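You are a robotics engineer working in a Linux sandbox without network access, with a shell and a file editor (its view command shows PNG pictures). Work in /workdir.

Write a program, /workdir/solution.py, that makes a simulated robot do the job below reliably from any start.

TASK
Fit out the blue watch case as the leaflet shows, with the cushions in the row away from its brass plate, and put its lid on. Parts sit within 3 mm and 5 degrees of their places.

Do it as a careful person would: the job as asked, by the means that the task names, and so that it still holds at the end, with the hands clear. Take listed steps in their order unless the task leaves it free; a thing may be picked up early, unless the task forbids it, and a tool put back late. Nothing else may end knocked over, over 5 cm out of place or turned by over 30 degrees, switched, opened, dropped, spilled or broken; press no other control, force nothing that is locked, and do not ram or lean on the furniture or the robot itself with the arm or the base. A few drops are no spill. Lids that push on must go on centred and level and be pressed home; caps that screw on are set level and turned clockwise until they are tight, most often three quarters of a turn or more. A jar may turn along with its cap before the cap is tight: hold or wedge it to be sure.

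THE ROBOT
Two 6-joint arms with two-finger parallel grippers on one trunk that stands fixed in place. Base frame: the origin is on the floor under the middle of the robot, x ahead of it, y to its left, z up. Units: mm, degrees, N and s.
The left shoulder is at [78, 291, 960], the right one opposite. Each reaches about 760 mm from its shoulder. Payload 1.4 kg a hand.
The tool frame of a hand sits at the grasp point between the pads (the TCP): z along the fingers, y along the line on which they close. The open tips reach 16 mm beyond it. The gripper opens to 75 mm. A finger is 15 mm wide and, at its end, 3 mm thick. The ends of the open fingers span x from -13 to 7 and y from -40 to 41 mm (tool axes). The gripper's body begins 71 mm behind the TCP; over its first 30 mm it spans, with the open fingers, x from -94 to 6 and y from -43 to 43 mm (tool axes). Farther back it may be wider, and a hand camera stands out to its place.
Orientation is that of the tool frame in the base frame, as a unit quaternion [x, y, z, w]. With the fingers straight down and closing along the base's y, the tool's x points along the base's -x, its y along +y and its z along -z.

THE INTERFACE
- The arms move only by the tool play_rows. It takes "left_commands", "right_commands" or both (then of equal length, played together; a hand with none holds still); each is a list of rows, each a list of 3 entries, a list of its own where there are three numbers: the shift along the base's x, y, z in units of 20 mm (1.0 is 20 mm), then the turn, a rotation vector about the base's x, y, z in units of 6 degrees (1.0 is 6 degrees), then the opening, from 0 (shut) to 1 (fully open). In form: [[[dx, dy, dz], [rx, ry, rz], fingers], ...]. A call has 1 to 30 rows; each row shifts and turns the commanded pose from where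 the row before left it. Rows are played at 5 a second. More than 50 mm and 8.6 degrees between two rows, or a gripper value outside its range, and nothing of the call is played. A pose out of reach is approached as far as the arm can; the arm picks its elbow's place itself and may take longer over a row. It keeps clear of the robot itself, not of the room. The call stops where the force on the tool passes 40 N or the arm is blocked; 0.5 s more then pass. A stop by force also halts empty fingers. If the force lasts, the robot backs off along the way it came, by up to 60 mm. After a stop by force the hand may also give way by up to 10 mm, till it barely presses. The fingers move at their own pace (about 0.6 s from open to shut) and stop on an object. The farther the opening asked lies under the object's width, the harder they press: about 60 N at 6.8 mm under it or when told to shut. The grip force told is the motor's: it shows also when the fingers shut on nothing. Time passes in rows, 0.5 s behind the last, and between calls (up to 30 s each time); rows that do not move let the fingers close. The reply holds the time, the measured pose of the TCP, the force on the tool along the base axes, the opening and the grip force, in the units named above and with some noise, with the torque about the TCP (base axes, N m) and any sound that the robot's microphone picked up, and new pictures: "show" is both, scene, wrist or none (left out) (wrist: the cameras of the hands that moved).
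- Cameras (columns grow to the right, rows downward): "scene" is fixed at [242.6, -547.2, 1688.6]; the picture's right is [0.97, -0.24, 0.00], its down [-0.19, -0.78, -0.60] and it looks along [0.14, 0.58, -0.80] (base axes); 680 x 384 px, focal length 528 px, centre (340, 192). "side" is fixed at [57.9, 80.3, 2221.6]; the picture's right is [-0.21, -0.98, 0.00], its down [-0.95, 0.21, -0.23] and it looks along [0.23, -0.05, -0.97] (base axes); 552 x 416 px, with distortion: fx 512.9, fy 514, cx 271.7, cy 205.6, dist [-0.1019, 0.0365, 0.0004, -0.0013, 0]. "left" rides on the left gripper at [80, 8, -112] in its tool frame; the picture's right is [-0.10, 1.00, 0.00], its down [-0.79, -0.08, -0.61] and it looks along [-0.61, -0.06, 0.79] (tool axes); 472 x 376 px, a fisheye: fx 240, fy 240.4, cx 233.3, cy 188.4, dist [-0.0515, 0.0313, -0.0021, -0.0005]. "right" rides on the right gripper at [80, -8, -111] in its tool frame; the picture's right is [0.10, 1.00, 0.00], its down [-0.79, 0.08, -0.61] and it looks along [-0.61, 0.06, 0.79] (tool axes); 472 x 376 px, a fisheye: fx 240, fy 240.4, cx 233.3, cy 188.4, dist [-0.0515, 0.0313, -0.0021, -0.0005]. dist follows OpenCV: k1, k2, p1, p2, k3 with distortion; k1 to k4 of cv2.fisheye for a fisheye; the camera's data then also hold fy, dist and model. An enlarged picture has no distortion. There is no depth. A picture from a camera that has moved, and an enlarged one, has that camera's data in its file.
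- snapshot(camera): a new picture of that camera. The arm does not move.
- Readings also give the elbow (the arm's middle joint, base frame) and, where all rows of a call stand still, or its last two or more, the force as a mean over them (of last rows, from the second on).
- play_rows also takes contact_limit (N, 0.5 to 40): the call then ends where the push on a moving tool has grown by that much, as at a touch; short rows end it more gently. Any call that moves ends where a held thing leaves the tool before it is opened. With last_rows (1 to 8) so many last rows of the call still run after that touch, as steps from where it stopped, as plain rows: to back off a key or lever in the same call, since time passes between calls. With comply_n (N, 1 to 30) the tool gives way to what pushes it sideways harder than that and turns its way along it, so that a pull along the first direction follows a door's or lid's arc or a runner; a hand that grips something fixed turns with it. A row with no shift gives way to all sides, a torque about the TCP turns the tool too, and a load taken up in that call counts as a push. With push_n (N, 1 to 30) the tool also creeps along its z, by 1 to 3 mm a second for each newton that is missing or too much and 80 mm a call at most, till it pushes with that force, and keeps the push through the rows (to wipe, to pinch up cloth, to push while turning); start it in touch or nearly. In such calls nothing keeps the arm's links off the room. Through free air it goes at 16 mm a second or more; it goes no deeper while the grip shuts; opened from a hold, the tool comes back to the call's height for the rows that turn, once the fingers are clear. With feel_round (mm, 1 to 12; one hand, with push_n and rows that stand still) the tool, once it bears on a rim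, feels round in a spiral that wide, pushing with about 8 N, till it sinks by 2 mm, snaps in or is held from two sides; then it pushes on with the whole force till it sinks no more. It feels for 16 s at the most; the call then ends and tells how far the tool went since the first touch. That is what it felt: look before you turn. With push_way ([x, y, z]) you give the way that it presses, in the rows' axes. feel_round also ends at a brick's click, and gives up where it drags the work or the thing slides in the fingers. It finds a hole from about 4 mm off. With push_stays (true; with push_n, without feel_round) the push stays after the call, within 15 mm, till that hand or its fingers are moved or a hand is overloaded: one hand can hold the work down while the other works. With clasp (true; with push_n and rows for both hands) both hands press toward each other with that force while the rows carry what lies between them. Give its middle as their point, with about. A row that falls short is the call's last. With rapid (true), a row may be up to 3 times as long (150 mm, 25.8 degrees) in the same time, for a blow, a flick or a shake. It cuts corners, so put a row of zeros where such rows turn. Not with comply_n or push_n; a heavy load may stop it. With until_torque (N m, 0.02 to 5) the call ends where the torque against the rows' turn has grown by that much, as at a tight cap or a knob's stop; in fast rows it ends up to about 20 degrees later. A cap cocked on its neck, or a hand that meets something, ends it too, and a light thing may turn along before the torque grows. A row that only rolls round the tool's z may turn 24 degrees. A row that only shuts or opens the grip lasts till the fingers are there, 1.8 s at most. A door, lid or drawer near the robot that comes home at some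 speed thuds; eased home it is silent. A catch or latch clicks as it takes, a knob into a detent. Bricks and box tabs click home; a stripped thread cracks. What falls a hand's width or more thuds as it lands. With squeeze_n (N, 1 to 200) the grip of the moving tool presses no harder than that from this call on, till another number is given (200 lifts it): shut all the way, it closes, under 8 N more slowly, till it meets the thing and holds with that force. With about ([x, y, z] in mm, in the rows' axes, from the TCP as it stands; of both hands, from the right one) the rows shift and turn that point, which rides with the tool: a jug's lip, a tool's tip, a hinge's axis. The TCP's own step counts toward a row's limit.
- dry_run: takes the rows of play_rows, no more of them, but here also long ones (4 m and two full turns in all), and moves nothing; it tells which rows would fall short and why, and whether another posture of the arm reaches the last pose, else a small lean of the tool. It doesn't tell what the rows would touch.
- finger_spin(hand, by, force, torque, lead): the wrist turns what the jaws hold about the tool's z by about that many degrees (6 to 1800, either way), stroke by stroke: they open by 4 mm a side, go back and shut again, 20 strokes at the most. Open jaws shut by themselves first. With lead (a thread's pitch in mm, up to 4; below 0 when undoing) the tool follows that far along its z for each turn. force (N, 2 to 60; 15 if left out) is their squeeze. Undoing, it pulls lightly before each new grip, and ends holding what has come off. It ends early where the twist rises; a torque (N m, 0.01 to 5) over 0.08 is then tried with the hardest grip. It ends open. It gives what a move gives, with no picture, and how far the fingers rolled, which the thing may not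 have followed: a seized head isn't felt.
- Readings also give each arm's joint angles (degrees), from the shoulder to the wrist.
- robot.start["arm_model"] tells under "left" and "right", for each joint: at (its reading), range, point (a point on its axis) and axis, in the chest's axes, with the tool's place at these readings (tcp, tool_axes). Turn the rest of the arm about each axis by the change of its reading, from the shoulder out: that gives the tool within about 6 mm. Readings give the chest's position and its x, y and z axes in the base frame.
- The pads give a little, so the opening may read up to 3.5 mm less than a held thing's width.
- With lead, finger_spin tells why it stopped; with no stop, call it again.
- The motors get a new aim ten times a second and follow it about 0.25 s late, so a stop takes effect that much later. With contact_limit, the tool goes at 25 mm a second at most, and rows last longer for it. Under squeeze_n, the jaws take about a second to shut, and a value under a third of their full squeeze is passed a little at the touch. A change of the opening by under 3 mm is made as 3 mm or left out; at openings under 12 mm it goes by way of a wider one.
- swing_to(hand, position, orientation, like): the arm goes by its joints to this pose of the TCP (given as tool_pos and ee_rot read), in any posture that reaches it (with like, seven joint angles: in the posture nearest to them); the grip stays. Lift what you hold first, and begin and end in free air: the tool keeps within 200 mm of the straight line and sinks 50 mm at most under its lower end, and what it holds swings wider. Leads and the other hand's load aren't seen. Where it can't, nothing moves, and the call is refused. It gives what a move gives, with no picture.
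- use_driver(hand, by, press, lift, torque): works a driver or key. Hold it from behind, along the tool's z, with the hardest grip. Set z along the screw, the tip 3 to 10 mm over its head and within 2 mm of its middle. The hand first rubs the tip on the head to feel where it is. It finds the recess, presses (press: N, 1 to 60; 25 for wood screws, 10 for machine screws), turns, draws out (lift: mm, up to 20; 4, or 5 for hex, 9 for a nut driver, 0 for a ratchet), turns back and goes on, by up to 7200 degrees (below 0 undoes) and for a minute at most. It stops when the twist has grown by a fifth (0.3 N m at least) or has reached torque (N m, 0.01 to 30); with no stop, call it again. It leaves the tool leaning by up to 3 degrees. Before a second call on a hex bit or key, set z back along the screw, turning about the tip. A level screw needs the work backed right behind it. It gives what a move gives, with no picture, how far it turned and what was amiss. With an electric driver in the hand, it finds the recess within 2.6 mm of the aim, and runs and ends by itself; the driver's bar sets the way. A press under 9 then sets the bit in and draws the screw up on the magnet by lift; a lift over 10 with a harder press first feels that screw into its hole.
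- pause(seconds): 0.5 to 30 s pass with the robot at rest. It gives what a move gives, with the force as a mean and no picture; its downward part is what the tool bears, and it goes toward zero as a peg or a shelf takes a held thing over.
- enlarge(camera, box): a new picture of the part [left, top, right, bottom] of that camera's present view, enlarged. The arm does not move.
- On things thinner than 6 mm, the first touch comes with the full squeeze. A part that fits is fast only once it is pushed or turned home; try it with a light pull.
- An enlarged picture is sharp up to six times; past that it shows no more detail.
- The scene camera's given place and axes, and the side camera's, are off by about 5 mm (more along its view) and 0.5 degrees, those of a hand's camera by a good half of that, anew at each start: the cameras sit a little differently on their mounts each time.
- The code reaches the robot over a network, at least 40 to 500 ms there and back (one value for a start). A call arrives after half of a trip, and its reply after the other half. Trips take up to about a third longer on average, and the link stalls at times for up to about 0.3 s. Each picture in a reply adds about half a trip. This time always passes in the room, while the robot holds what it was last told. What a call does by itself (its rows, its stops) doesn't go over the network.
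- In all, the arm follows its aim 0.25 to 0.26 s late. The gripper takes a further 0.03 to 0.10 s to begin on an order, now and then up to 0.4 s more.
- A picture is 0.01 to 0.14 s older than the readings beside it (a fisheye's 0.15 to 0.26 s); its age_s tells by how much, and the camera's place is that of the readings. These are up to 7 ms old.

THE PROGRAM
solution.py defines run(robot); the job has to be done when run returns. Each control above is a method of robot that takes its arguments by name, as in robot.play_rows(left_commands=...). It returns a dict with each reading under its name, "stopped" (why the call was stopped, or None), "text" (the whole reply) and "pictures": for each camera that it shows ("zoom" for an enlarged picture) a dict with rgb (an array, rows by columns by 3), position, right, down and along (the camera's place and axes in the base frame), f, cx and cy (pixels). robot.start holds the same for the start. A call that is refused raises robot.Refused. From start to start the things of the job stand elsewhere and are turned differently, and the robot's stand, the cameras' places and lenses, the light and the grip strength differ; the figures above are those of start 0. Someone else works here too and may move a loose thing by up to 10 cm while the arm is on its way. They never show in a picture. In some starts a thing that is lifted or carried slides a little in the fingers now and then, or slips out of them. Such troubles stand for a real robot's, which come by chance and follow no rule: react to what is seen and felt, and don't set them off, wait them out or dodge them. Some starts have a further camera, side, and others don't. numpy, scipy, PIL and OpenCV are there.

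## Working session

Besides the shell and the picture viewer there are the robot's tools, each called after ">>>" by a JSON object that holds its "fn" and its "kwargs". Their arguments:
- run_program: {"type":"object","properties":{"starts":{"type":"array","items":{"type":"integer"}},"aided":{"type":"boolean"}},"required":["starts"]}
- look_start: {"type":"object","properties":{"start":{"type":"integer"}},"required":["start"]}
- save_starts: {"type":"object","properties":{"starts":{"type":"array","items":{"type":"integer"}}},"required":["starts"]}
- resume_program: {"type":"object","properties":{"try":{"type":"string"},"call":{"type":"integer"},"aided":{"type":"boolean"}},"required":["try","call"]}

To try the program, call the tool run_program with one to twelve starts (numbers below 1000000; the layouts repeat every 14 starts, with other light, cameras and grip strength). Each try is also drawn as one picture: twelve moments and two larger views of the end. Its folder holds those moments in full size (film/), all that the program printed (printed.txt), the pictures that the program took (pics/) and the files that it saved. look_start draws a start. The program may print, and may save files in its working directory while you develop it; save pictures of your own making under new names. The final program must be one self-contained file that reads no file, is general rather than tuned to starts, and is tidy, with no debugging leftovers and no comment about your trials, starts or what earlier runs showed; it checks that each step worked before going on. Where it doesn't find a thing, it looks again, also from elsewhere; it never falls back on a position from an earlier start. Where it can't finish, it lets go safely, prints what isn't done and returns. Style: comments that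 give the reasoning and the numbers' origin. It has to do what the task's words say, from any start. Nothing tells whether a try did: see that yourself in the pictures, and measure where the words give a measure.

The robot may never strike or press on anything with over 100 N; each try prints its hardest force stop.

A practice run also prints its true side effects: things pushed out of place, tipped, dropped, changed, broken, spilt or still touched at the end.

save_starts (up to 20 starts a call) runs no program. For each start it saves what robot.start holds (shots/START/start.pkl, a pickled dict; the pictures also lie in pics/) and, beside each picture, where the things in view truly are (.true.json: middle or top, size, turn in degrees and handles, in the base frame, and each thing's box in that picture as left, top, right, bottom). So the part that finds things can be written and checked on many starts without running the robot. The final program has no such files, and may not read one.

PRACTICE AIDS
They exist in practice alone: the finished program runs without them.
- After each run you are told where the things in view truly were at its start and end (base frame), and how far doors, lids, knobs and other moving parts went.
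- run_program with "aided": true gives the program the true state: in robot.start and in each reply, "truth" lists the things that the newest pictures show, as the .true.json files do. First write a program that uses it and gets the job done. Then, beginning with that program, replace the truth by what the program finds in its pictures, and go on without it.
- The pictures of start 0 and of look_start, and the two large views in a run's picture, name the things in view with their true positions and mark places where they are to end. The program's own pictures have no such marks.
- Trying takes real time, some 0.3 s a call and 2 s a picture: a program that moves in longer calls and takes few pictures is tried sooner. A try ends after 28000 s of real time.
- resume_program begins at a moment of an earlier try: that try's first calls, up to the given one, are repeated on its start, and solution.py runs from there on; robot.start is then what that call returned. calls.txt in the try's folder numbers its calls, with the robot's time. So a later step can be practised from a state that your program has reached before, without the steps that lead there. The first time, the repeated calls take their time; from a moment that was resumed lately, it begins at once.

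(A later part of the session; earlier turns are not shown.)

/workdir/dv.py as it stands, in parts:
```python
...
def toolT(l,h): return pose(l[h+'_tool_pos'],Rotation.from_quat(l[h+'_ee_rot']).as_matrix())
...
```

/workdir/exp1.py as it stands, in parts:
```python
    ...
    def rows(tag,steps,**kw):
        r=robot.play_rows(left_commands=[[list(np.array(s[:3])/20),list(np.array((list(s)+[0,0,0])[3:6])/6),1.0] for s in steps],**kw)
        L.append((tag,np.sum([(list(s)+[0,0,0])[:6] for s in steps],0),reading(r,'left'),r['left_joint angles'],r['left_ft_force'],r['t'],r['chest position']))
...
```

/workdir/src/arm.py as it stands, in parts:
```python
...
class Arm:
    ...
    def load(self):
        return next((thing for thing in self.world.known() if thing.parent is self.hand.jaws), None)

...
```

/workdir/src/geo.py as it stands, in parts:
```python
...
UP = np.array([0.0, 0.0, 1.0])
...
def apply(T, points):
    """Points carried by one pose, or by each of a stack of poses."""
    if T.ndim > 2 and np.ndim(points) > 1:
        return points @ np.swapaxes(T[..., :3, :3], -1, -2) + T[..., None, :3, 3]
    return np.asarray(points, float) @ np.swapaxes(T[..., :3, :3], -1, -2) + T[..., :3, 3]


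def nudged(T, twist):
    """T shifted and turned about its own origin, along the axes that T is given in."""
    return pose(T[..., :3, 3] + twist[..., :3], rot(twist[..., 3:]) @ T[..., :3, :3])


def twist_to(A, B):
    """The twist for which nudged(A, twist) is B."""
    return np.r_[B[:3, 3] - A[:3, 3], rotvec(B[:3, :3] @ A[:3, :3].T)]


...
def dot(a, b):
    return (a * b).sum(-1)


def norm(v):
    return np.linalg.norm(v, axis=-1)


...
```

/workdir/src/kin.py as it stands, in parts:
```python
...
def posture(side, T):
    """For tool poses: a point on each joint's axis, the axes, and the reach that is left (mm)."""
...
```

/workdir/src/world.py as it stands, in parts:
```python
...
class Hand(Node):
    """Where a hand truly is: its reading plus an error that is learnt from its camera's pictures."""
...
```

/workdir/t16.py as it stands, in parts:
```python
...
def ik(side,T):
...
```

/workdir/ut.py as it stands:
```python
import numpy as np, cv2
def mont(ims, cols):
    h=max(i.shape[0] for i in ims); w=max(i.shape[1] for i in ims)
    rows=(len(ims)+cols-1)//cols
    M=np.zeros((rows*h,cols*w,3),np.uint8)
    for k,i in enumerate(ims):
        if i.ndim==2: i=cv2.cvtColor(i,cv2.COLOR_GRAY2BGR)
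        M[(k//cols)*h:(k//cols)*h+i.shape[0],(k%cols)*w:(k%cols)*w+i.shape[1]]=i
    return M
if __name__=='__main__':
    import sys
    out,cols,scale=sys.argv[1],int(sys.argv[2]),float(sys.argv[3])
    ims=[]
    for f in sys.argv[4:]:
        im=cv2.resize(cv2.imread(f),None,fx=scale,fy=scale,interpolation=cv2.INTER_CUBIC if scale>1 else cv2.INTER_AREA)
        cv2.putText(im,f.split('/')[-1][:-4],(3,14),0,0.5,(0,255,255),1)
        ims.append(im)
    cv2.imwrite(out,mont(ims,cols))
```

```bash
cd /workdir; cat > t17.py <<'E'
from t16 import *
L=pickle.load(open(f'runs/{sys.argv[1]}/log.pkl','rb')); cmd=L[0][2]
for tag,step,R,q,F,t,ch in L[int(sys.argv[2]):int(sys.argv[3])]:
    cmd=nudged(cmd,step)
    if tag=='p' and norm(twist_to(last,R)[:3])<0.3: continue
    last=R
    print(tag,'err',twist_to(cmd,R)[:3].round(1),'q',np.array(q)[[0,1,3,4,5]],'lag',(ik('left',cmd)-ik('left',R))[:5].round(2),'F',F)
E
python3 t17.py 011_start5 0 120
```

```text
0 err [0. 0. 0.] q [21.4 38.9 76.7 44.8 93.6] lag [0. 0. 0. 0. 0.] F [-1.2, 0.6, -0.1]
z1 err [ 0.2  0.  -0.6] q [21.4 39.2 76.6 44.7 93.6] lag [ 0.02 -0.21  0.24 -0.17 -0.09] F [-0.7, 0.6, -0.5]
z1 err [ 1.7 -0.2  0.5] q [21.4 39.2 76.6 44.3 93.6] lag [-0.02 -0.04  0.12  0.27 -0.09] F [-0.3, 0.2, 0.8]
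z1 err [ 1.8 -0.6  1. ] q [21.4 39.3 76.6 44.3 93.6] lag [-0.02 -0.04  0.23  0.18  0.02] F [0.3, 0.9, 0.1]
z1 err [ 2.1 -0.7  1.3] q [21.4 39.3 76.7 44.  93.6] lag [-0.02 -0.09  0.4   0.07  0.02] F [-0.1, 0.1, 0.1]
z1 err [ 1.5 -0.6  0.9] q [21.4 39.3 77.  43.8 93.6] lag [-0.01 -0.08  0.3   0.05  0.07] F [0.5, -0.6, -0.1]
z1 err [ 1.6 -0.7  1.6] q [21.4 39.3 77.1 43.7 93.6] lag [-0.   -0.07  0.45 -0.11  0.07] F [-0.3, 0.2, 0.6]
z1 err [ 1.  -0.7  0.4] q [21.4 39.4 77.5 43.3 93.6] lag [ 0.02 -0.    0.06  0.22  0.06] F [1.3, -0.9, -0.5]
z1 err [ 1.  -0.7 -0.5] q [21.5 39.6 77.6 43.1 93.6] lag [ 0.05 -0.21  0.21  0.1  -0.03] F [-1.0, 0.7, 0.0]
z1 err [ 1.  -0.5 -0.3] q [21.5 39.6 77.8 42.8 93.6] lag [ 0.02 -0.18  0.21  0.07 -0.04] F [1.6, -0.1, 0.2]
z1 err [ 1.4 -0.7  0.3] q [21.5 39.6 77.8 42.7 93.6] lag [ 0.   -0.09  0.19  0.18  0.05] F [0.8, 0.0, 0.6]
z1 err [ 0.9 -0.4 -0.4] q [21.5 39.6 78.2 42.4 93.6] lag [ 0.02 -0.15  0.14  0.12 -0.04] F [0.0, 0.0, 0.0]
z1 err [ 1.1 -0.7  0.2] q [21.5 39.7 78.3 42.2 93.6] lag [ 0.02 -0.04  0.06  0.24  0.04] F [-0.3, 0.2, -0.1]
z1 err [1.6 0.5 0.1] q [21.3 39.8 78.3 42.1 93.6] lag [-0.11 -0.09  0.14  0.17 -0.04] F [-1.3, 0.5, 0.3]
z1 err [1.6 0.4 1.2] q [21.3 39.7 78.5 41.9 93.6] lag [-0.09  0.07  0.11  0.15 -0.08] F [2.1, -1.1, -0.1]
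z1 err [ 1.2 -0.4  1.8] q [21.4 39.8 78.5 41.9 93.6] lag [ 0.02  0.02  0.36 -0.16 -0.07] F [1.0, -0.5, 0.1]
z1 err [ 0.4 -0.4 -0.4] q [21.5 39.9 78.9 41.4 93.6] lag [ 0.01  0.08 -0.28  0.44  0.06] F [0.1, -0.3, -0.3]
z1 err [ 0.1  0.  -0.7] q [21.4 40.  79.  41.4 93.6] lag [ 0.04 -0.1   0.    0.06 -0.12] F [-0.7, 0.7, 0.0]
z1 err [ 0.8 -0.8  0.4] q [21.5 40.  79.  41.2 93.6] lag [ 0.08 -0.01  0.08  0.14 -0.09] F [0.1, 0.8, 0.5]
z1 err [ 1.3 -0.6  1.1] q [21.4 40.1 79.  41.1 93.6] lag [ 0.05  0.04  0.14  0.15 -0.11] F [1.0, 0.3, -0.2]
z1 err [ 1.7 -1.1  1.1] q [21.5 40.2 79.  40.9 93.6] lag [ 0.09 -0.09  0.35  0.06 -0.12] F [-1.3, -0.1, 0.3]
z1 err [ 1.7 -1.4  0.6] q [21.5 40.4 79.  40.8 93.6] lag [ 0.11 -0.23  0.49 -0.03 -0.1 ] F [0.7, 0.0, 0.6]
z1 err [ 1.2 -0.8 -0.1] q [21.5 40.4 79.4 40.4 93.6] lag [ 0.07 -0.03 -0.02  0.38 -0.12] F [0.8, -0.3, -0.6]
z1 err [ 1.7 -0.4  0.4] q [21.4 40.5 79.4 40.3 93.6] lag [-0.01 -0.17  0.35  0.04 -0.06] F [0.4, 0.0, -0.3]
z1 err [ 1.6 -0.9  1.1] q [21.5 40.5 79.4 40.2 93.6] lag [ 0.07 -0.05  0.28  0.08 -0.11] F [0.3, -0.7, 0.1]
z1 err [ 1.8 -1.4  0.9] q [21.5 40.7 79.4 40.  93.6] lag [ 0.11 -0.22  0.56 -0.1  -0.1 ] F [-0.1, 1.1, 0.9]
z1 err [ 2.  -0.6  0.7] q [21.4 40.7 79.7 39.7 93.6] lag [ 0.01 -0.13  0.33  0.12 -0.1 ] F [0.0, 0.3, 0.3]
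z1 err [ 1.6 -1.   0.8] q [21.5 40.8 79.7 39.7 93.6] lag [ 0.07 -0.17  0.45 -0.06 -0.08] F [0.0, 0.3, 0.2]
z1 err [ 2.1 -1.4  1.7] q [21.5 40.8 79.8 39.5 93.6] lag [ 0.06 -0.1   0.52 -0.04 -0.01] F [-0.3, 0.2, 0.2]
z1 err [ 2.2 -1.6  1.8] q [21.5 40.8 80.  39.2 93.6] lag [ 0.08 -0.13  0.59 -0.09 -0.01] F [0.3, 0.5, 0.1]
z1 err [ 2.4 -1.2  1.3] q [21.4 40.9 80.1 38.9 93.6] lag [ 0.03 -0.17  0.54  0.01  0.01] F [0.3, 0.4, 0.4]
up err [ 0.3  0.3 -8. ] q [21.4 40.  76.6 44.3 93.6] lag [-0.02 -0.96 -0.17  0.61 -0.09] F [0.2, 0.2, 0.1]
z10/1 err [ 0.5  0.4 -3.5] q [21.4 40.1 77.9 42.7 93.6] lag [-0.06 -0.62  0.28 -0.02  0.  ] F [0.2, -0.2, 1.0]
z10/1 err [ 0.2 -1.2  0.5] q [21.5 40.2 79.2 41.  93.7] lag [ 0.18 -0.04  0.18 -0.07 -0.2 ] F [0.2, -0.8, 0.4]
p err [ 0.3 -0.7  0.4] q [21.5 40.2 79.2 41.  93.6] lag [ 0.12 -0.03  0.13 -0.03 -0.18] F [-0.3, -0.2, 0.3]
z10/1 err [ 1.2 -0.9  1.8] q [21.5 40.6 80.5 38.9 93.6] lag [ 0.09  0.11  0.18  0.05 -0.12] F [-0.2, -0.3, 0.8]
up err [-1.6 -0.6 -8.6] q [21.6 39.7 77.3 44.  93.6] lag [ 0.18 -0.66 -0.82  0.95 -0.13] F [0.0, -0.1, -0.2]
z10/4 err [ 0.9 -0.9 -0.7] q [21.5 39.8 77.7 42.8 93.6] lag [ 0.03 -0.18  0.12  0.2   0.07] F [-0.5, -0.3, 0.4]
z10/4 err [ 1.2 -1.   0.8] q [21.5 40.2 79.1 40.9 93.6] lag [ 0.1   0.03  0.09  0.23 -0.13] F [-0.1, 0.2, -0.8]
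z10/4 err [ 1.4 -0.5  2.1] q [21.5 40.7 80.3 39.  93.6] lag [ 0.03  0.12  0.23 -0.01 -0.12] F [-0.2, -0.8, -0.4]
up err [-0.1 -0.9 -7.9] q [21.5 40.  76.8 44.2 93.6] lag [ 0.14 -0.97 -0.12  0.57 -0.14] F [0.3, -0.2, -0.1]
z10/12 err [ 0.  -0.9 -3.2] q [21.5 40.  77.9 42.7 93.6] lag [ 0.13 -0.5   0.14  0.11 -0.07] F [0.6, 0.6, 0.8]
z10/12 err [ 0.8 -1.2  2.3] q [21.5 40.1 78.8 41.3 93.7] lag [ 0.09  0.1   0.33 -0.19  0.02] F [-0.1, -0.2, 1.2]
z10/12 err [ 1.8 -1.1  2.5] q [21.5 40.8 80.  39.2 93.7] lag [ 0.04  0.05  0.45 -0.12  0.  ] F [0.2, -0.5, 0.4]
up err [-1.1  0.3 -7.8] q [21.5 39.6 77.3 44.1 93.6] lag [ 0.05 -0.64 -0.66  0.78 -0.11] F [0.2, -0.1, -1.6]
z10/1 err [ 0.1  0.3 -2.3] q [21.4 39.7 78.2 42.6 93.7] lag [-0.01 -0.26 -0.07  0.2  -0.07] F [1.5, -0.2, -0.1]
z10/1 err [0.6 0.  2.3] q [21.4 39.8 79.4 40.9 93.7] lag [ 0.    0.32 -0.06  0.06 -0.11] F [-0.8, -0.2, 1.4]
z10/1 err [ 0.2 -0.5  1.2] q [21.5 40.5 80.7 38.9 93.7] lag [ 0.09  0.31 -0.3   0.34 -0.12] F [0.2, 0.2, 0.0]
up err [-0.6  0.3 -7.9] q [21.4 39.7 77.1 44.1 93.7] lag [ 0.02 -0.75 -0.49  0.73 -0.12] F [0.0, -0.1, -0.2]
z10/4 err [ 1.2 -0.9 -0.2] q [21.5 39.8 77.6 43.  93.7] lag [ 0.09 -0.38  0.6  -0.26 -0.14] F [0.6, -1.0, -0.6]
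z10/4 err [ 1.6 -1.1  1.5] q [21.5 40.2 78.8 41.1 93.7] lag [ 0.08 -0.14  0.56 -0.2  -0.09] F [1.2, 0.0, 0.2]
z10/4 err [ 1.4 -0.9  2. ] q [21.5 40.8 80.2 39.1 93.7] lag [ 0.06 -0.03  0.5  -0.25 -0.08] F [-0.8, 0.3, -0.2]
up err [-0.2 -0.8 -7.2] q [21.5 39.9 76.6 44.4 93.7] lag [ 0.14 -0.9  -0.08  0.45 -0.14] F [-0.6, 0.2, -0.3]
z10/12 err [ 0.7 -0.5 -1.1] q [21.5 40.  77.5 43.1 93.7] lag [ 0.06 -0.39  0.43 -0.18 -0.1 ] F [0.6, -0.3, 0.9]
z10/12 err [ 0.6 -0.6  2. ] q [21.5 40.1 78.9 41.3 93.7] lag [ 0.09  0.02  0.42 -0.37 -0.19] F [0.0, 0.0, 0.6]
z10/12 err [ 1.3 -0.5  3. ] q [21.4 40.7 80.1 39.4 93.7] lag [ 0.02  0.11  0.49 -0.36 -0.07] F [-0.1, 0.4, 0.6]
x1 err [ 0.4 -0.8  1.6] q [21.4 40.9 80.  39.4 93.7] lag [ 0.09  0.06  0.26 -0.22 -0.06] F [-2.1, 0.2, -0.8]
x1 err [ 0.  -0.1  0.6] q [21.4 41.1 79.9 39.4 93.7] lag [ 0.06  0.1  -0.05  0.02 -0.18] F [-1.4, -0.1, -0.2]
x1 err [ 0.9 -1.1  1. ] q [21.4 41.4 79.4 39.4 93.7] lag [ 0.11 -0.01  0.23 -0.   -0.12] F [-0.8, 1.4, -0.1]
x1 err [ 1.3 -2.1  1.6] q [21.5 41.6 78.8 39.6 93.7] lag [ 0.22 -0.03  0.37 -0.01 -0.19] F [-2.8, 0.1, 0.1]
x1 err [ 0.4 -1.4  1.9] q [21.4 41.6 78.8 39.5 93.7] lag [ 0.18  0.24 -0.03  0.12 -0.17] F [-0.7, -0.2, 0.8]
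x1 err [ 0.7 -1.6  1.8] q [21.3 41.8 78.5 39.7 93.7] lag [ 0.19  0.16  0.1   0.08 -0.17] F [-1.9, -0.1, 0.2]
x1 err [ 1.6 -2.2  1.9] q [21.3 42.2 77.7 39.9 93.7] lag [ 0.23  0.02  0.34  0.08 -0.22] F [-1.3, 0.8, 0.3]
x1 err [ 0.6 -2.2  2. ] q [21.3 42.2 77.7 39.9 93.7] lag [ 0.24  0.37 -0.27  0.48 -0.14] F [-0.9, 0.1, 0.7]
x1 err [ 0.9 -2.6  2.2] q [21.3 42.5 77.2 40.2 93.7] lag [ 0.3   0.15  0.18  0.11 -0.24] F [-0.3, 0.3, -0.1]
x1 err [ 1.7 -3.   1. ] q [21.3 42.9 76.7 40.2 93.7] lag [ 0.28 -0.    0.14  0.44 -0.18] F [-1.0, 0.1, 0.0]
x1 err [ 2.1 -3.5  0.9] q [21.3 43.3 76.1 40.5 93.7] lag [ 0.32 -0.14  0.36  0.36 -0.19] F [-1.2, -0.1, 0.2]
x1 err [ 1.6 -3.5  1.2] q [21.2 43.4 75.8 40.6 93.7] lag [ 0.34 -0.01  0.2   0.38 -0.2 ] F [-0.5, 1.2, 1.3]
x-1 err [ 2.8 -3.6  1.2] q [21.2 43.4 75.8 40.6 93.7] lag [ 0.3  -0.28  0.68  0.18 -0.18] F [-0.5, -0.6, -0.1]
x-1 err [ 2.8 -3.3  0.6] q [21.2 43.4 76.  40.6 93.7] lag [ 0.28 -0.53  1.01 -0.15 -0.23] F [0.6, -0.1, -0.7]
x-1 err [ 1.8 -2.4 -1.5] q [21.2 43.4 76.4 40.6 93.7] lag [ 0.23 -0.73  0.92 -0.24 -0.21] F [0.4, -0.6, -0.4]
x-1 err [ 0.  -1.5 -3.9] q [21.3 43.4 77.  40.5 93.7] lag [ 0.21 -0.77  0.49 -0.14 -0.23] F [1.2, 0.3, -0.9]
x-1 err [-0.3 -1.3 -4.6] q [21.3 43.2 77.4 40.4 93.7] lag [ 0.19 -0.84  0.46 -0.15 -0.2 ] F [1.0, -0.4, -0.2]
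x-1 err [ 0.7 -1.3 -4.7] q [21.3 43.2 77.4 40.4 93.7] lag [ 0.14 -1.06  0.82 -0.28 -0.18] F [0.8, -0.9, -0.3]
x-1 err [ 0.6 -1.1 -4.4] q [21.3 42.9 77.8 40.2 93.7] lag [ 0.13 -1.    0.78 -0.3  -0.18] F [1.3, -0.5, -0.2]
x-1 err [ 0.3 -0.4 -4.8] q [21.3 42.6 78.4 40.  93.7] lag [ 0.05 -1.01  0.71 -0.33 -0.08] F [-1.0, 0.1, -0.7]
x-1 err [ 0.8 -0.6 -4.5] q [21.4 42.5 78.6 39.9 93.7] lag [ 0.05 -1.11  0.95 -0.47 -0.08] F [0.5, 0.7, 0.0]
x-1 err [-0.2 -0.6 -4. ] q [21.4 42.1 79.2 39.8 93.7] lag [ 0.1  -0.86  0.64 -0.41 -0.1 ] F [0.6, -0.5, -0.5]
x-1 err [-0.1 -0.8 -4.5] q [21.5 42.  79.5 39.5 93.7] lag [ 0.12 -0.93  0.64 -0.34 -0.1 ] F [1.3, -0.8, 0.6]
x-1 err [ 0.4 -0.6 -4.8] q [21.5 41.8 79.8 39.4 93.7] lag [ 0.07 -1.04  0.76 -0.34 -0.09] F [-0.1, 0.5, 0.3]
y1 err [-0.6 -0.8 -4.3] q [21.5 41.5 80.3 39.2 93.7] lag [ 0.14 -0.81  0.48 -0.3  -0.11] F [1.4, -1.6, -0.5]
y1 err [-0.9 -0.8 -4.8] q [21.4 41.5 80.3 39.2 93.7] lag [ 0.19 -0.82  0.36 -0.22 -0.26] F [1.5, -0.1, 0.0]
y1 err [-0.8 -1.2 -5. ] q [21.3 41.5 80.5 39.2 93.7] lag [ 0.22 -0.98  0.62 -0.42 -0.24] F [1.5, -1.1, 0.3]
y1 err [-1.  -1.6 -5.1] q [21.2 41.4 80.7 39.  93.7] lag [ 0.29 -0.88  0.4  -0.2  -0.29] F [0.4, -0.4, -0.1]
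y1 err [-0.6 -1.5 -4.9] q [21.1 41.3 80.8 39.  93.6] lag [ 0.26 -0.94  0.55 -0.28 -0.28] F [1.4, -0.4, -0.5]
y1 err [-0.2 -0.8 -3.7] q [20.9 41.  81.  38.9 93.6] lag [ 0.18 -0.78  0.54 -0.32 -0.29] F [1.7, -1.2, 0.0]
y1 err [-0.3 -1.6 -4.2] q [20.9 41.1 81.  38.9 93.7] lag [ 0.27 -0.86  0.56 -0.26 -0.32] F [0.4, -0.4, -0.4]
y1 err [-0.5 -0.7 -3.9] q [20.7 40.9 81.2 38.8 93.7] lag [ 0.22 -0.75  0.44 -0.28 -0.43] F [1.0, -0.2, -0.1]
y-1 err [-0.6  0.1 -4.1] q [20.7 40.9 81.2 38.8 93.7] lag [ 0.13 -0.68  0.27 -0.18 -0.4 ] F [-0.1, -0.8, -0.6]
y-1 err [-1.2 -0.7 -4.2] q [21.  41.  81.2 38.8 93.7] lag [ 0.21 -0.6   0.12 -0.07 -0.28] F [-1.0, 1.4, -0.2]
y-1 err [-0.9  0.3 -4. ] q [20.9 41.  81.2 38.8 93.7] lag [ 0.12 -0.6   0.16 -0.14 -0.38] F [-1.5, 0.1, 0.0]
y-1 err [-0.4  1.1 -3.2] q [20.9 40.9 81.  38.8 93.7] lag [ 0.03 -0.36 -0.09  0.11 -0.41] F [-1.0, -0.5, 0.1]
y-1 err [-0.7  0.7 -3.2] q [21.1 40.9 81.  38.8 93.7] lag [ 0.04 -0.41 -0.   -0.01 -0.25] F [0.5, 0.0, 0.4]
y-1 err [ 0.   0.7 -2.4] q [21.2 40.9 80.9 38.8 93.7] lag [-0.02 -0.37  0.1  -0.01 -0.15] F [-0.9, 0.3, -0.2]
y-1 err [-0.4  0.6 -2.6] q [21.3 41.  80.8 38.8 93.7] lag [ 0.02 -0.21 -0.23  0.27 -0.19] F [-1.1, 0.1, -0.3]
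y-1 err [ 1.3 -0.2 -0.5] q [21.4 41.  80.4 38.8 93.7] lag [-0.01 -0.13  0.07  0.28 -0.06] F [-1.2, 0.2, 0.6]
```

```bash
cd /workdir; cat > t18.py <<'E'
from t16 import *
np.set_printoptions(precision=2)
for run in sys.argv[1:]:
  s=int(run.split('start')[1]); C=pickle.load(open(f'runs/{run}/calls.pkl','rb')); st=pickle.load(open(f'shots/{s}/start.pkl','rb'))
  contact={int(l.split()[0]) for l in open(f'runs/{run}/dbg.txt') if ' in 4 ' in l or ' down ' in l}
  for side in ('left','right'):
    cmd=toolT(st,side); H=Hand(side,cmd,cmd); rows=[]
    for n,name,kw,r in C:
        if side+'_commands' in kw:
            qs=[ik(side,cmd)]
            for a,b,g in kw[side+'_commands']:
                cmd=nudged(cmd,np.r_[np.array(a)*20,np.array(b)*6]); qs.append(ik(side,cmd))
            qs=np.array(qs); R=toolT(r,side)
            if n in contact or abs(qs[-1]-qs[0]).max()<0.01: continue
            # last direction with at least 1.2 deg of run
            sg=np.zeros(6)
            for j in range(6):
                d=qs[-1,j]-qs[::-1,j]; k=np.flatnonzero(abs(d)>1.2)
                if len(k) and (d[:k[0]]*np.sign(d[k[0]])>-0.05).all(): sg[j]=np.sign(d[k[0]])
            points, axes = (np.stack(np.broadcast_arrays(*each), -2) for each in posture(side, R)[:2])
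            load = dot(np.cross(apply(R, np.array([[-44, 0, -110]])) - points, -UP), axes) / 300
            rows.append((sg,qs[-1]-ik(side,R),load))
    if len(rows)<12: continue
    sg,lag,load=map(np.array,zip(*rows))
    for j in range(6):
        m=sg[:,j]!=0; A=np.c_[sg[m,j],sg[m,j]*abs(load[m,j]),np.ones(m.sum()),load[m,j]] if j==1 else np.c_[sg[m,j],np.ones(m.sum())]
        x=np.linalg.lstsq(A,lag[m,j],rcond=None)[0]; print(run,side,'j',j+1,m.sum(),x,'res',(lag[m,j]-A@x).std().round(2),'raw',lag[m,j].std().round(2), 'load',load[m,j].min().round(2),load[m,j].max().round(2))
E
python3 t18.py 010_start5 010_start0 010_start9
```

```text
010_start5 left j 1 12 [ 0.13 -0.  ] res 0.07 raw 0.15 load 0.0 0.0
010_start5 left j 2 22 [-0.87  0.81  0.44 -0.2 ] res 0.14 raw 0.4 load 0.96 1.76
010_start5 left j 3 28 [ 0.23 -0.15] res 0.48 raw 0.52 load 0.72 1.04
010_start5 left j 4 33 [0.33 0.06] res 0.36 raw 0.45 load 0.0 0.21
010_start5 left j 5 9 [ 0.22 -0.01] res 0.11 raw 0.24 load -0.09 0.04
010_start5 left j 6 12 [ 0.18 -0.03] res 0.08 raw 0.2 load -0.0 0.0
010_start0 left j 1 15 [ 0.16 -0.03] res 0.12 raw 0.2 load 0.0 0.0
010_start0 left j 2 24 [-0.11  0.37 -0.28  0.19] res 0.27 raw 0.42 load 0.83 1.68
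010_start0 left j 3 27 [ 0.22 -0.22] res 0.42 raw 0.47 load 0.57 1.01
010_start0 left j 4 30 [0.23 0.15] res 0.38 raw 0.43 load -0.0 0.2
010_start0 left j 5 8 [0.37 0.05] res 0.14 raw 0.39 load -0.09 0.03
010_start0 left j 6 14 [0.26 0.07] res 0.19 raw 0.32 load -0.0 0.0
010_start9 left j 1 10 [ 0.14 -0.06] res 0.11 raw 0.18 load 0.0 0.0
010_start9 left j 2 17 [ 2.26 -1.16 -1.7   1.03] res 0.2 raw 0.37 load 0.92 1.74
010_start9 left j 3 17 [ 0.39 -0.15] res 0.38 raw 0.54 load 0.71 1.0
010_start9 left j 4 23 [ 0.38 -0.  ] res 0.3 raw 0.46 load -0.01 0.18
010_start9 left j 5 9 [0.24 0.09] res 0.15 raw 0.28 load -0.08 0.04
010_start9 left j 6 12 [ 0.14 -0.04] res 0.15 raw 0.2 load -0.0 0.0
010_start9 right j 1 8 [ 0.18 -0.07] res 0.14 raw 0.22 load 0.0 0.0
010_start9 right j 2 15 [ 11.65  -6.68 -11.37   6.63] res 0.16 raw 0.34 load 0.93 1.7
010_start9 right j 3 13 [0.3  0.04] res 0.32 raw 0.44 load 0.84 1.0
010_start9 right j 4 17 [0.31 0.06] res 0.23 raw 0.35 load -0.0 0.21
010_start9 right j 5 6 [0.31 0.07] res 0.19 raw 0.36 load -0.05 0.07
010_start9 right j 6 8 [0.14 0.01] res 0.2 raw 0.25 load -0.0 0.0
```

```bash
cd /workdir; cat > t19.py <<'E'
from t16 import *
np.set_printoptions(precision=2)
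run='010_start5'; side='left'
C=pickle.load(open(f'runs/{run}/calls.pkl','rb'))
D=[]
for n,name,kw,r in C:
    if name=='snapshot': continue
    q=np.array(r[side+'_joint angles'])[[0,1,3,4,5,6]]; k=ik(side,toolT(r,side)); D.append(np.r_[q,k])
D=np.array(D)
for j in range(6):
    A=np.c_[D[:,j],np.ones(len(D))]; x=np.linalg.lstsq(A,D[:,6+j],rcond=None)[0]; print(j,x,(D[:,6+j]-A@x).std().round(3))
E
python3 t19.py;  python3 t17.py 011_start0 0 58 | cut -c1-110
```

```text
0 [-1. -0.] 0.03
1 [1.   0.05] 0.061
2 [1.   0.08] 0.105
3 [ 1.   -0.05] 0.096
4 [  1.   -89.99] 0.052
5 [-1. -0.] 0.057
0 err [0. 0. 0.] q [21.1 38.9 77.2 44.1 93.6] lag [0. 0. 0. 0. 0.] F [-0.4, 0.3, 0.0]
z1 err [ 1.2 -0.8  1.1] q [21.1 38.9 77.2 43.8 93.6] lag [ 0.06 -0.05  0.3  -0.01 -0.1 ] F [-1.3, 1.1, -1.6]
z1 err [ 1.2 -0.7  2. ] q [21.1 38.9 77.2 43.8 93.6] lag [ 0.05  0.01  0.41 -0.19 -0.1 ] F [-0.2, -0.2, -0.3]
z1 err [ 1.7 -0.9  2.7] q [21.1 39.  77.2 43.6 93.6] lag [ 0.06  0.02  0.53 -0.21 -0.13] F [-0.4, 0.2, -0.2]
z1 err [ 1.8 -0.9  1.9] q [21.2 39.1 77.5 43.3 93.6] lag [ 0.06 -0.04  0.45 -0.07 -0.13] F [0.5, 0.5, 0.0]
z1 err [ 1.8 -0.9  3. ] q [21.2 39.1 77.5 43.3 93.6] lag [ 0.06  0.02  0.6  -0.28 -0.13] F [-0.6, 0.3, 1.2]
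z1 err [ 1.6 -1.2  3.1] q [21.2 39.1 77.7 43.1 93.6] lag [ 0.1   0.05  0.58 -0.29 -0.15] F [0.8, -0.1, -0.3]
z1 err [ 1.1 -0.9  0.8] q [21.2 39.4 77.9 42.9 93.6] lag [ 0.07 -0.15  0.41 -0.14 -0.07] F [-0.6, 0.8, 0.2]
z1 err [ 1.5 -1.1  1.9] q [21.2 39.3 78.  42.7 93.6] lag [ 0.07 -0.19  0.74 -0.43 -0.06] F [0.0, 0.3, 0.6]
z1 err [ 1.9 -1.   2.8] q [21.1 39.4 78.  42.5 93.6] lag [ 0.06 -0.11  0.81 -0.46 -0.08] F [0.0, -0.6, -0.3]
z1 err [ 2.  -1.7  2.4] q [21.2 39.5 78.1 42.3 93.7] lag [ 0.14 -0.11  0.69 -0.24 -0.16] F [2.3, 0.4, 0.6]
z1 err [ 2.2 -1.3  2.3] q [21.2 39.6 78.1 42.2 93.6] lag [ 0.07 -0.23  0.88 -0.42 -0.11] F [-0.7, -0.2, -0.7]
z1 err [ 1.4 -1.6  2.1] q [21.2 39.6 78.4 42.  93.6] lag [ 0.13 -0.19  0.79 -0.48 -0.1 ] F [-1.3, -0.3, 0.1]
z1 err [ 1.9 -1.5  2.7] q [21.2 39.7 78.4 41.8 93.6] lag [ 0.11 -0.15  0.85 -0.47 -0.12] F [0.0, 0.0, 0.1]
z1 err [ 1.7 -1.2  2.1] q [21.2 39.7 78.7 41.5 93.6] lag [ 0.09 -0.12  0.65 -0.3  -0.11] F [0.1, 0.5, -0.1]
z1 err [ 1.1 -1.8  2.6] q [21.3 39.7 78.9 41.3 93.6] lag [ 0.18 -0.01  0.58 -0.35 -0.14] F [0.8, -0.4, -0.7]
z1 err [ 0.9 -1.5  2. ] q [21.2 39.7 79.2 41.1 93.6] lag [ 0.14 -0.07  0.57 -0.38 -0.1 ] F [1.0, 0.2, -0.6]
z1 err [ 1.4 -2.   2.6] q [21.3 39.8 79.2 40.9 93.6] lag [ 0.16  0.05  0.47 -0.15 -0.06] F [0.0, 0.1, -0.5]
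z1 err [ 1.6 -1.7  2.2] q [21.2 40.  79.2 40.8 93.6] lag [ 0.14 -0.12  0.69 -0.34 -0.15] F [0.4, 1.1, -0.3]
z1 err [ 1.  -1.8  1.9] q [21.3 40.  79.5 40.5 93.6] lag [ 0.18 -0.02  0.44 -0.2  -0.16] F [0.8, 0.0, -0.3]
z1 err [ 1.1 -1.8  2.7] q [21.2 40.  79.5 40.5 93.6] lag [ 0.18  0.01  0.58 -0.37 -0.16] F [0.5, 0.4, 0.2]
z1 err [ 1.6 -2.   3.4] q [21.3 40.1 79.5 40.3 93.6] lag [ 0.14 -0.04  0.82 -0.53 -0.02] F [0.0, 0.0, -0.3]
z1 err [ 1.7 -2.2  3.1] q [21.3 40.2 79.5 40.2 93.6] lag [ 0.2  -0.12  0.9  -0.55 -0.17] F [-0.6, -0.2, 0.2]
z1 err [ 1.5 -2.3  2.6] q [21.3 40.3 79.8 39.8 93.6] lag [ 0.22 -0.12  0.78 -0.44 -0.16] F [1.3, 0.2, 0.6]
z1 err [ 1.5 -2.3  3.6] q [21.3 40.3 79.8 39.8 93.6] lag [ 0.22 -0.05  0.9  -0.62 -0.16] F [-0.1, 0.4, 0.3]
z1 err [ 0.9 -2.1  1.8] q [21.3 40.4 80.2 39.5 93.7] lag [ 0.23 -0.02  0.43 -0.18 -0.16] F [-1.6, 0.6, 0.1]
z1 err [ 1.4 -2.   2.9] q [21.3 40.4 80.3 39.2 93.6] lag [ 0.2   0.05  0.54 -0.26 -0.18] F [0.7, -0.8, 0.1]
z1 err [ 1.1 -2.1  2.8] q [21.3 40.4 80.5 38.9 93.7] lag [ 0.19  0.13  0.38 -0.14 -0.05] F [1.1, -0.4, -0.1]
z1 err [ 0.7 -1.9  1.8] q [21.3 40.6 80.5 38.9 93.6] lag [ 0.2  -0.06  0.51 -0.33 -0.12] F [0.0, -0.4, 0.2]
z1 err [ 1.5 -2.3  2.9] q [21.3 40.6 80.5 38.7 93.6] lag [ 0.19  0.04  0.55 -0.23 -0.07] F [0.1, 0.4, 0.4]
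z1 err [ 2.  -1.4  3.3] q [21.2 40.6 80.7 38.5 93.6] lag [ 0.08  0.14  0.46 -0.12 -0.06] F [0.1, -0.1, 0.1]
up err [-0.8 -1.6 -7.6] q [21.3 39.9 77.2 43.8 93.7] lag [ 0.23 -1.08  0.15  0.17 -0.13] F [0.6, 0.1, -0.4]
z10/1 err [ 1.5 -2.4  0. ] q [21.3 40.  77.8 42.4 93.7] lag [ 0.2  -0.63  1.09 -0.58 -0.04] F [0.3, 0.7, 0.3]
z10/1 err [ 2.5 -1.7  2.3] q [21.2 40.2 79.3 40.4 93.6] lag [ 0.08 -0.18  0.78 -0.23 -0.03] F [-0.2, 0.7, -0.4
p err [ 2.2 -2.2  2.5] q [21.3 40.1 79.3 40.4 93.7] lag [ 0.15 -0.14  0.77 -0.26 -0.05] F [-0.1, 0.2, -0.1]
z10/1 err [ 1.8 -2.1  2.2] q [21.3 40.8 80.6 38.4 93.7] lag [ 0.18 -0.17  0.79 -0.39 -0.16] F [0.4, 0.3, 0.1]
up err [ 0.1 -1.3 -6.8] q [21.3 39.8 77.2 43.7 93.7] lag [ 0.18 -0.98  0.14  0.33 -0.18] F [0.2, -0.6, 0.1]
z10/4 err [ 0.8 -2.  -0.5] q [21.3 39.9 78.  42.5 93.7] lag [ 0.18 -0.47  0.7  -0.35 -0.05] F [1.0, -0.5, 0.1]
z10/4 err [ 1.6 -2.4  2.5] q [21.3 40.  79.5 40.2 93.7] lag [ 0.2  -0.03  0.58 -0.19 -0.07] F [0.5, 0.7, 0.3]
z10/4 err [ 1.7 -2.9  3.1] q [21.4 40.8 80.4 38.6 93.7] lag [ 0.25 -0.03  0.73 -0.34 -0.09] F [-0.1, 0.3, 0.5]
up err [-0.7 -1.7 -7.8] q [21.3 39.8 77.4 43.6 93.7] lag [ 0.25 -1.   -0.05  0.42 -0.17] F [-0.2, -0.5, 0.0]
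z10/12 err [ 0.1 -2.1 -1.1] q [21.3 39.9 78.1 42.4 93.7] lag [ 0.26 -0.5   0.62 -0.39 -0.15] F [-0.8, 0.0, 0.0
p err [ 0.3 -1.7 -0.8] q [21.3 39.9 78.1 42.4 93.7] lag [ 0.2  -0.49  0.68 -0.45 -0.15] F [1.0, -0.4, -0.5]
z10/12 err [ 1.4 -2.4  3.7] q [21.3 40.  79.3 40.6 93.7] lag [ 0.24 -0.04  0.9  -0.64 -0.18] F [0.8, 0.7, 0.3]
z10/12 err [ 1.5 -2.   4.5] q [21.3 40.6 80.4 38.9 93.7] lag [ 0.18  0.06  0.93 -0.77 -0.16] F [-0.6, 0.3, 0.8
up err [-0.9 -1.9 -4.2] q [21.3 39.6 76.9 44.2 93.7] lag [ 0.28 -0.77  0.41 -0.27 -0.18] F [0.6, 0.7, -0.9]
z10/1 err [ 1.3 -2.7  2.7] q [21.4 39.6 77.7 42.7 93.7] lag [ 0.27 -0.23  1.01 -0.66 -0.14] F [0.3, -0.2, 0.5]
z10/1 err [ 2.1 -1.4  5.3] q [21.2 39.8 79.2 40.7 93.7] lag [ 0.07  0.23  0.78 -0.53 -0.08] F [1.1, -1.2, -0.4
p err [ 1.3 -2.5  5.1] q [21.3 39.8 79.2 40.7 93.7] lag [ 0.23  0.19  0.82 -0.65 -0.08] F [0.1, 0.2, 0.9]
z10/1 err [ 1.  -2.7  4.4] q [21.4 40.6 80.4 38.9 93.7] lag [ 0.29  0.1   0.84 -0.72 -0.18] F [0.7, -0.4, 0.2]
```

```bash
cd /workdir; python3 ut.py v/m1.png 2 1.3 runs/008_start4/pics/0{05,07,18,19}_zoom.png
```

```text
(no output)
```

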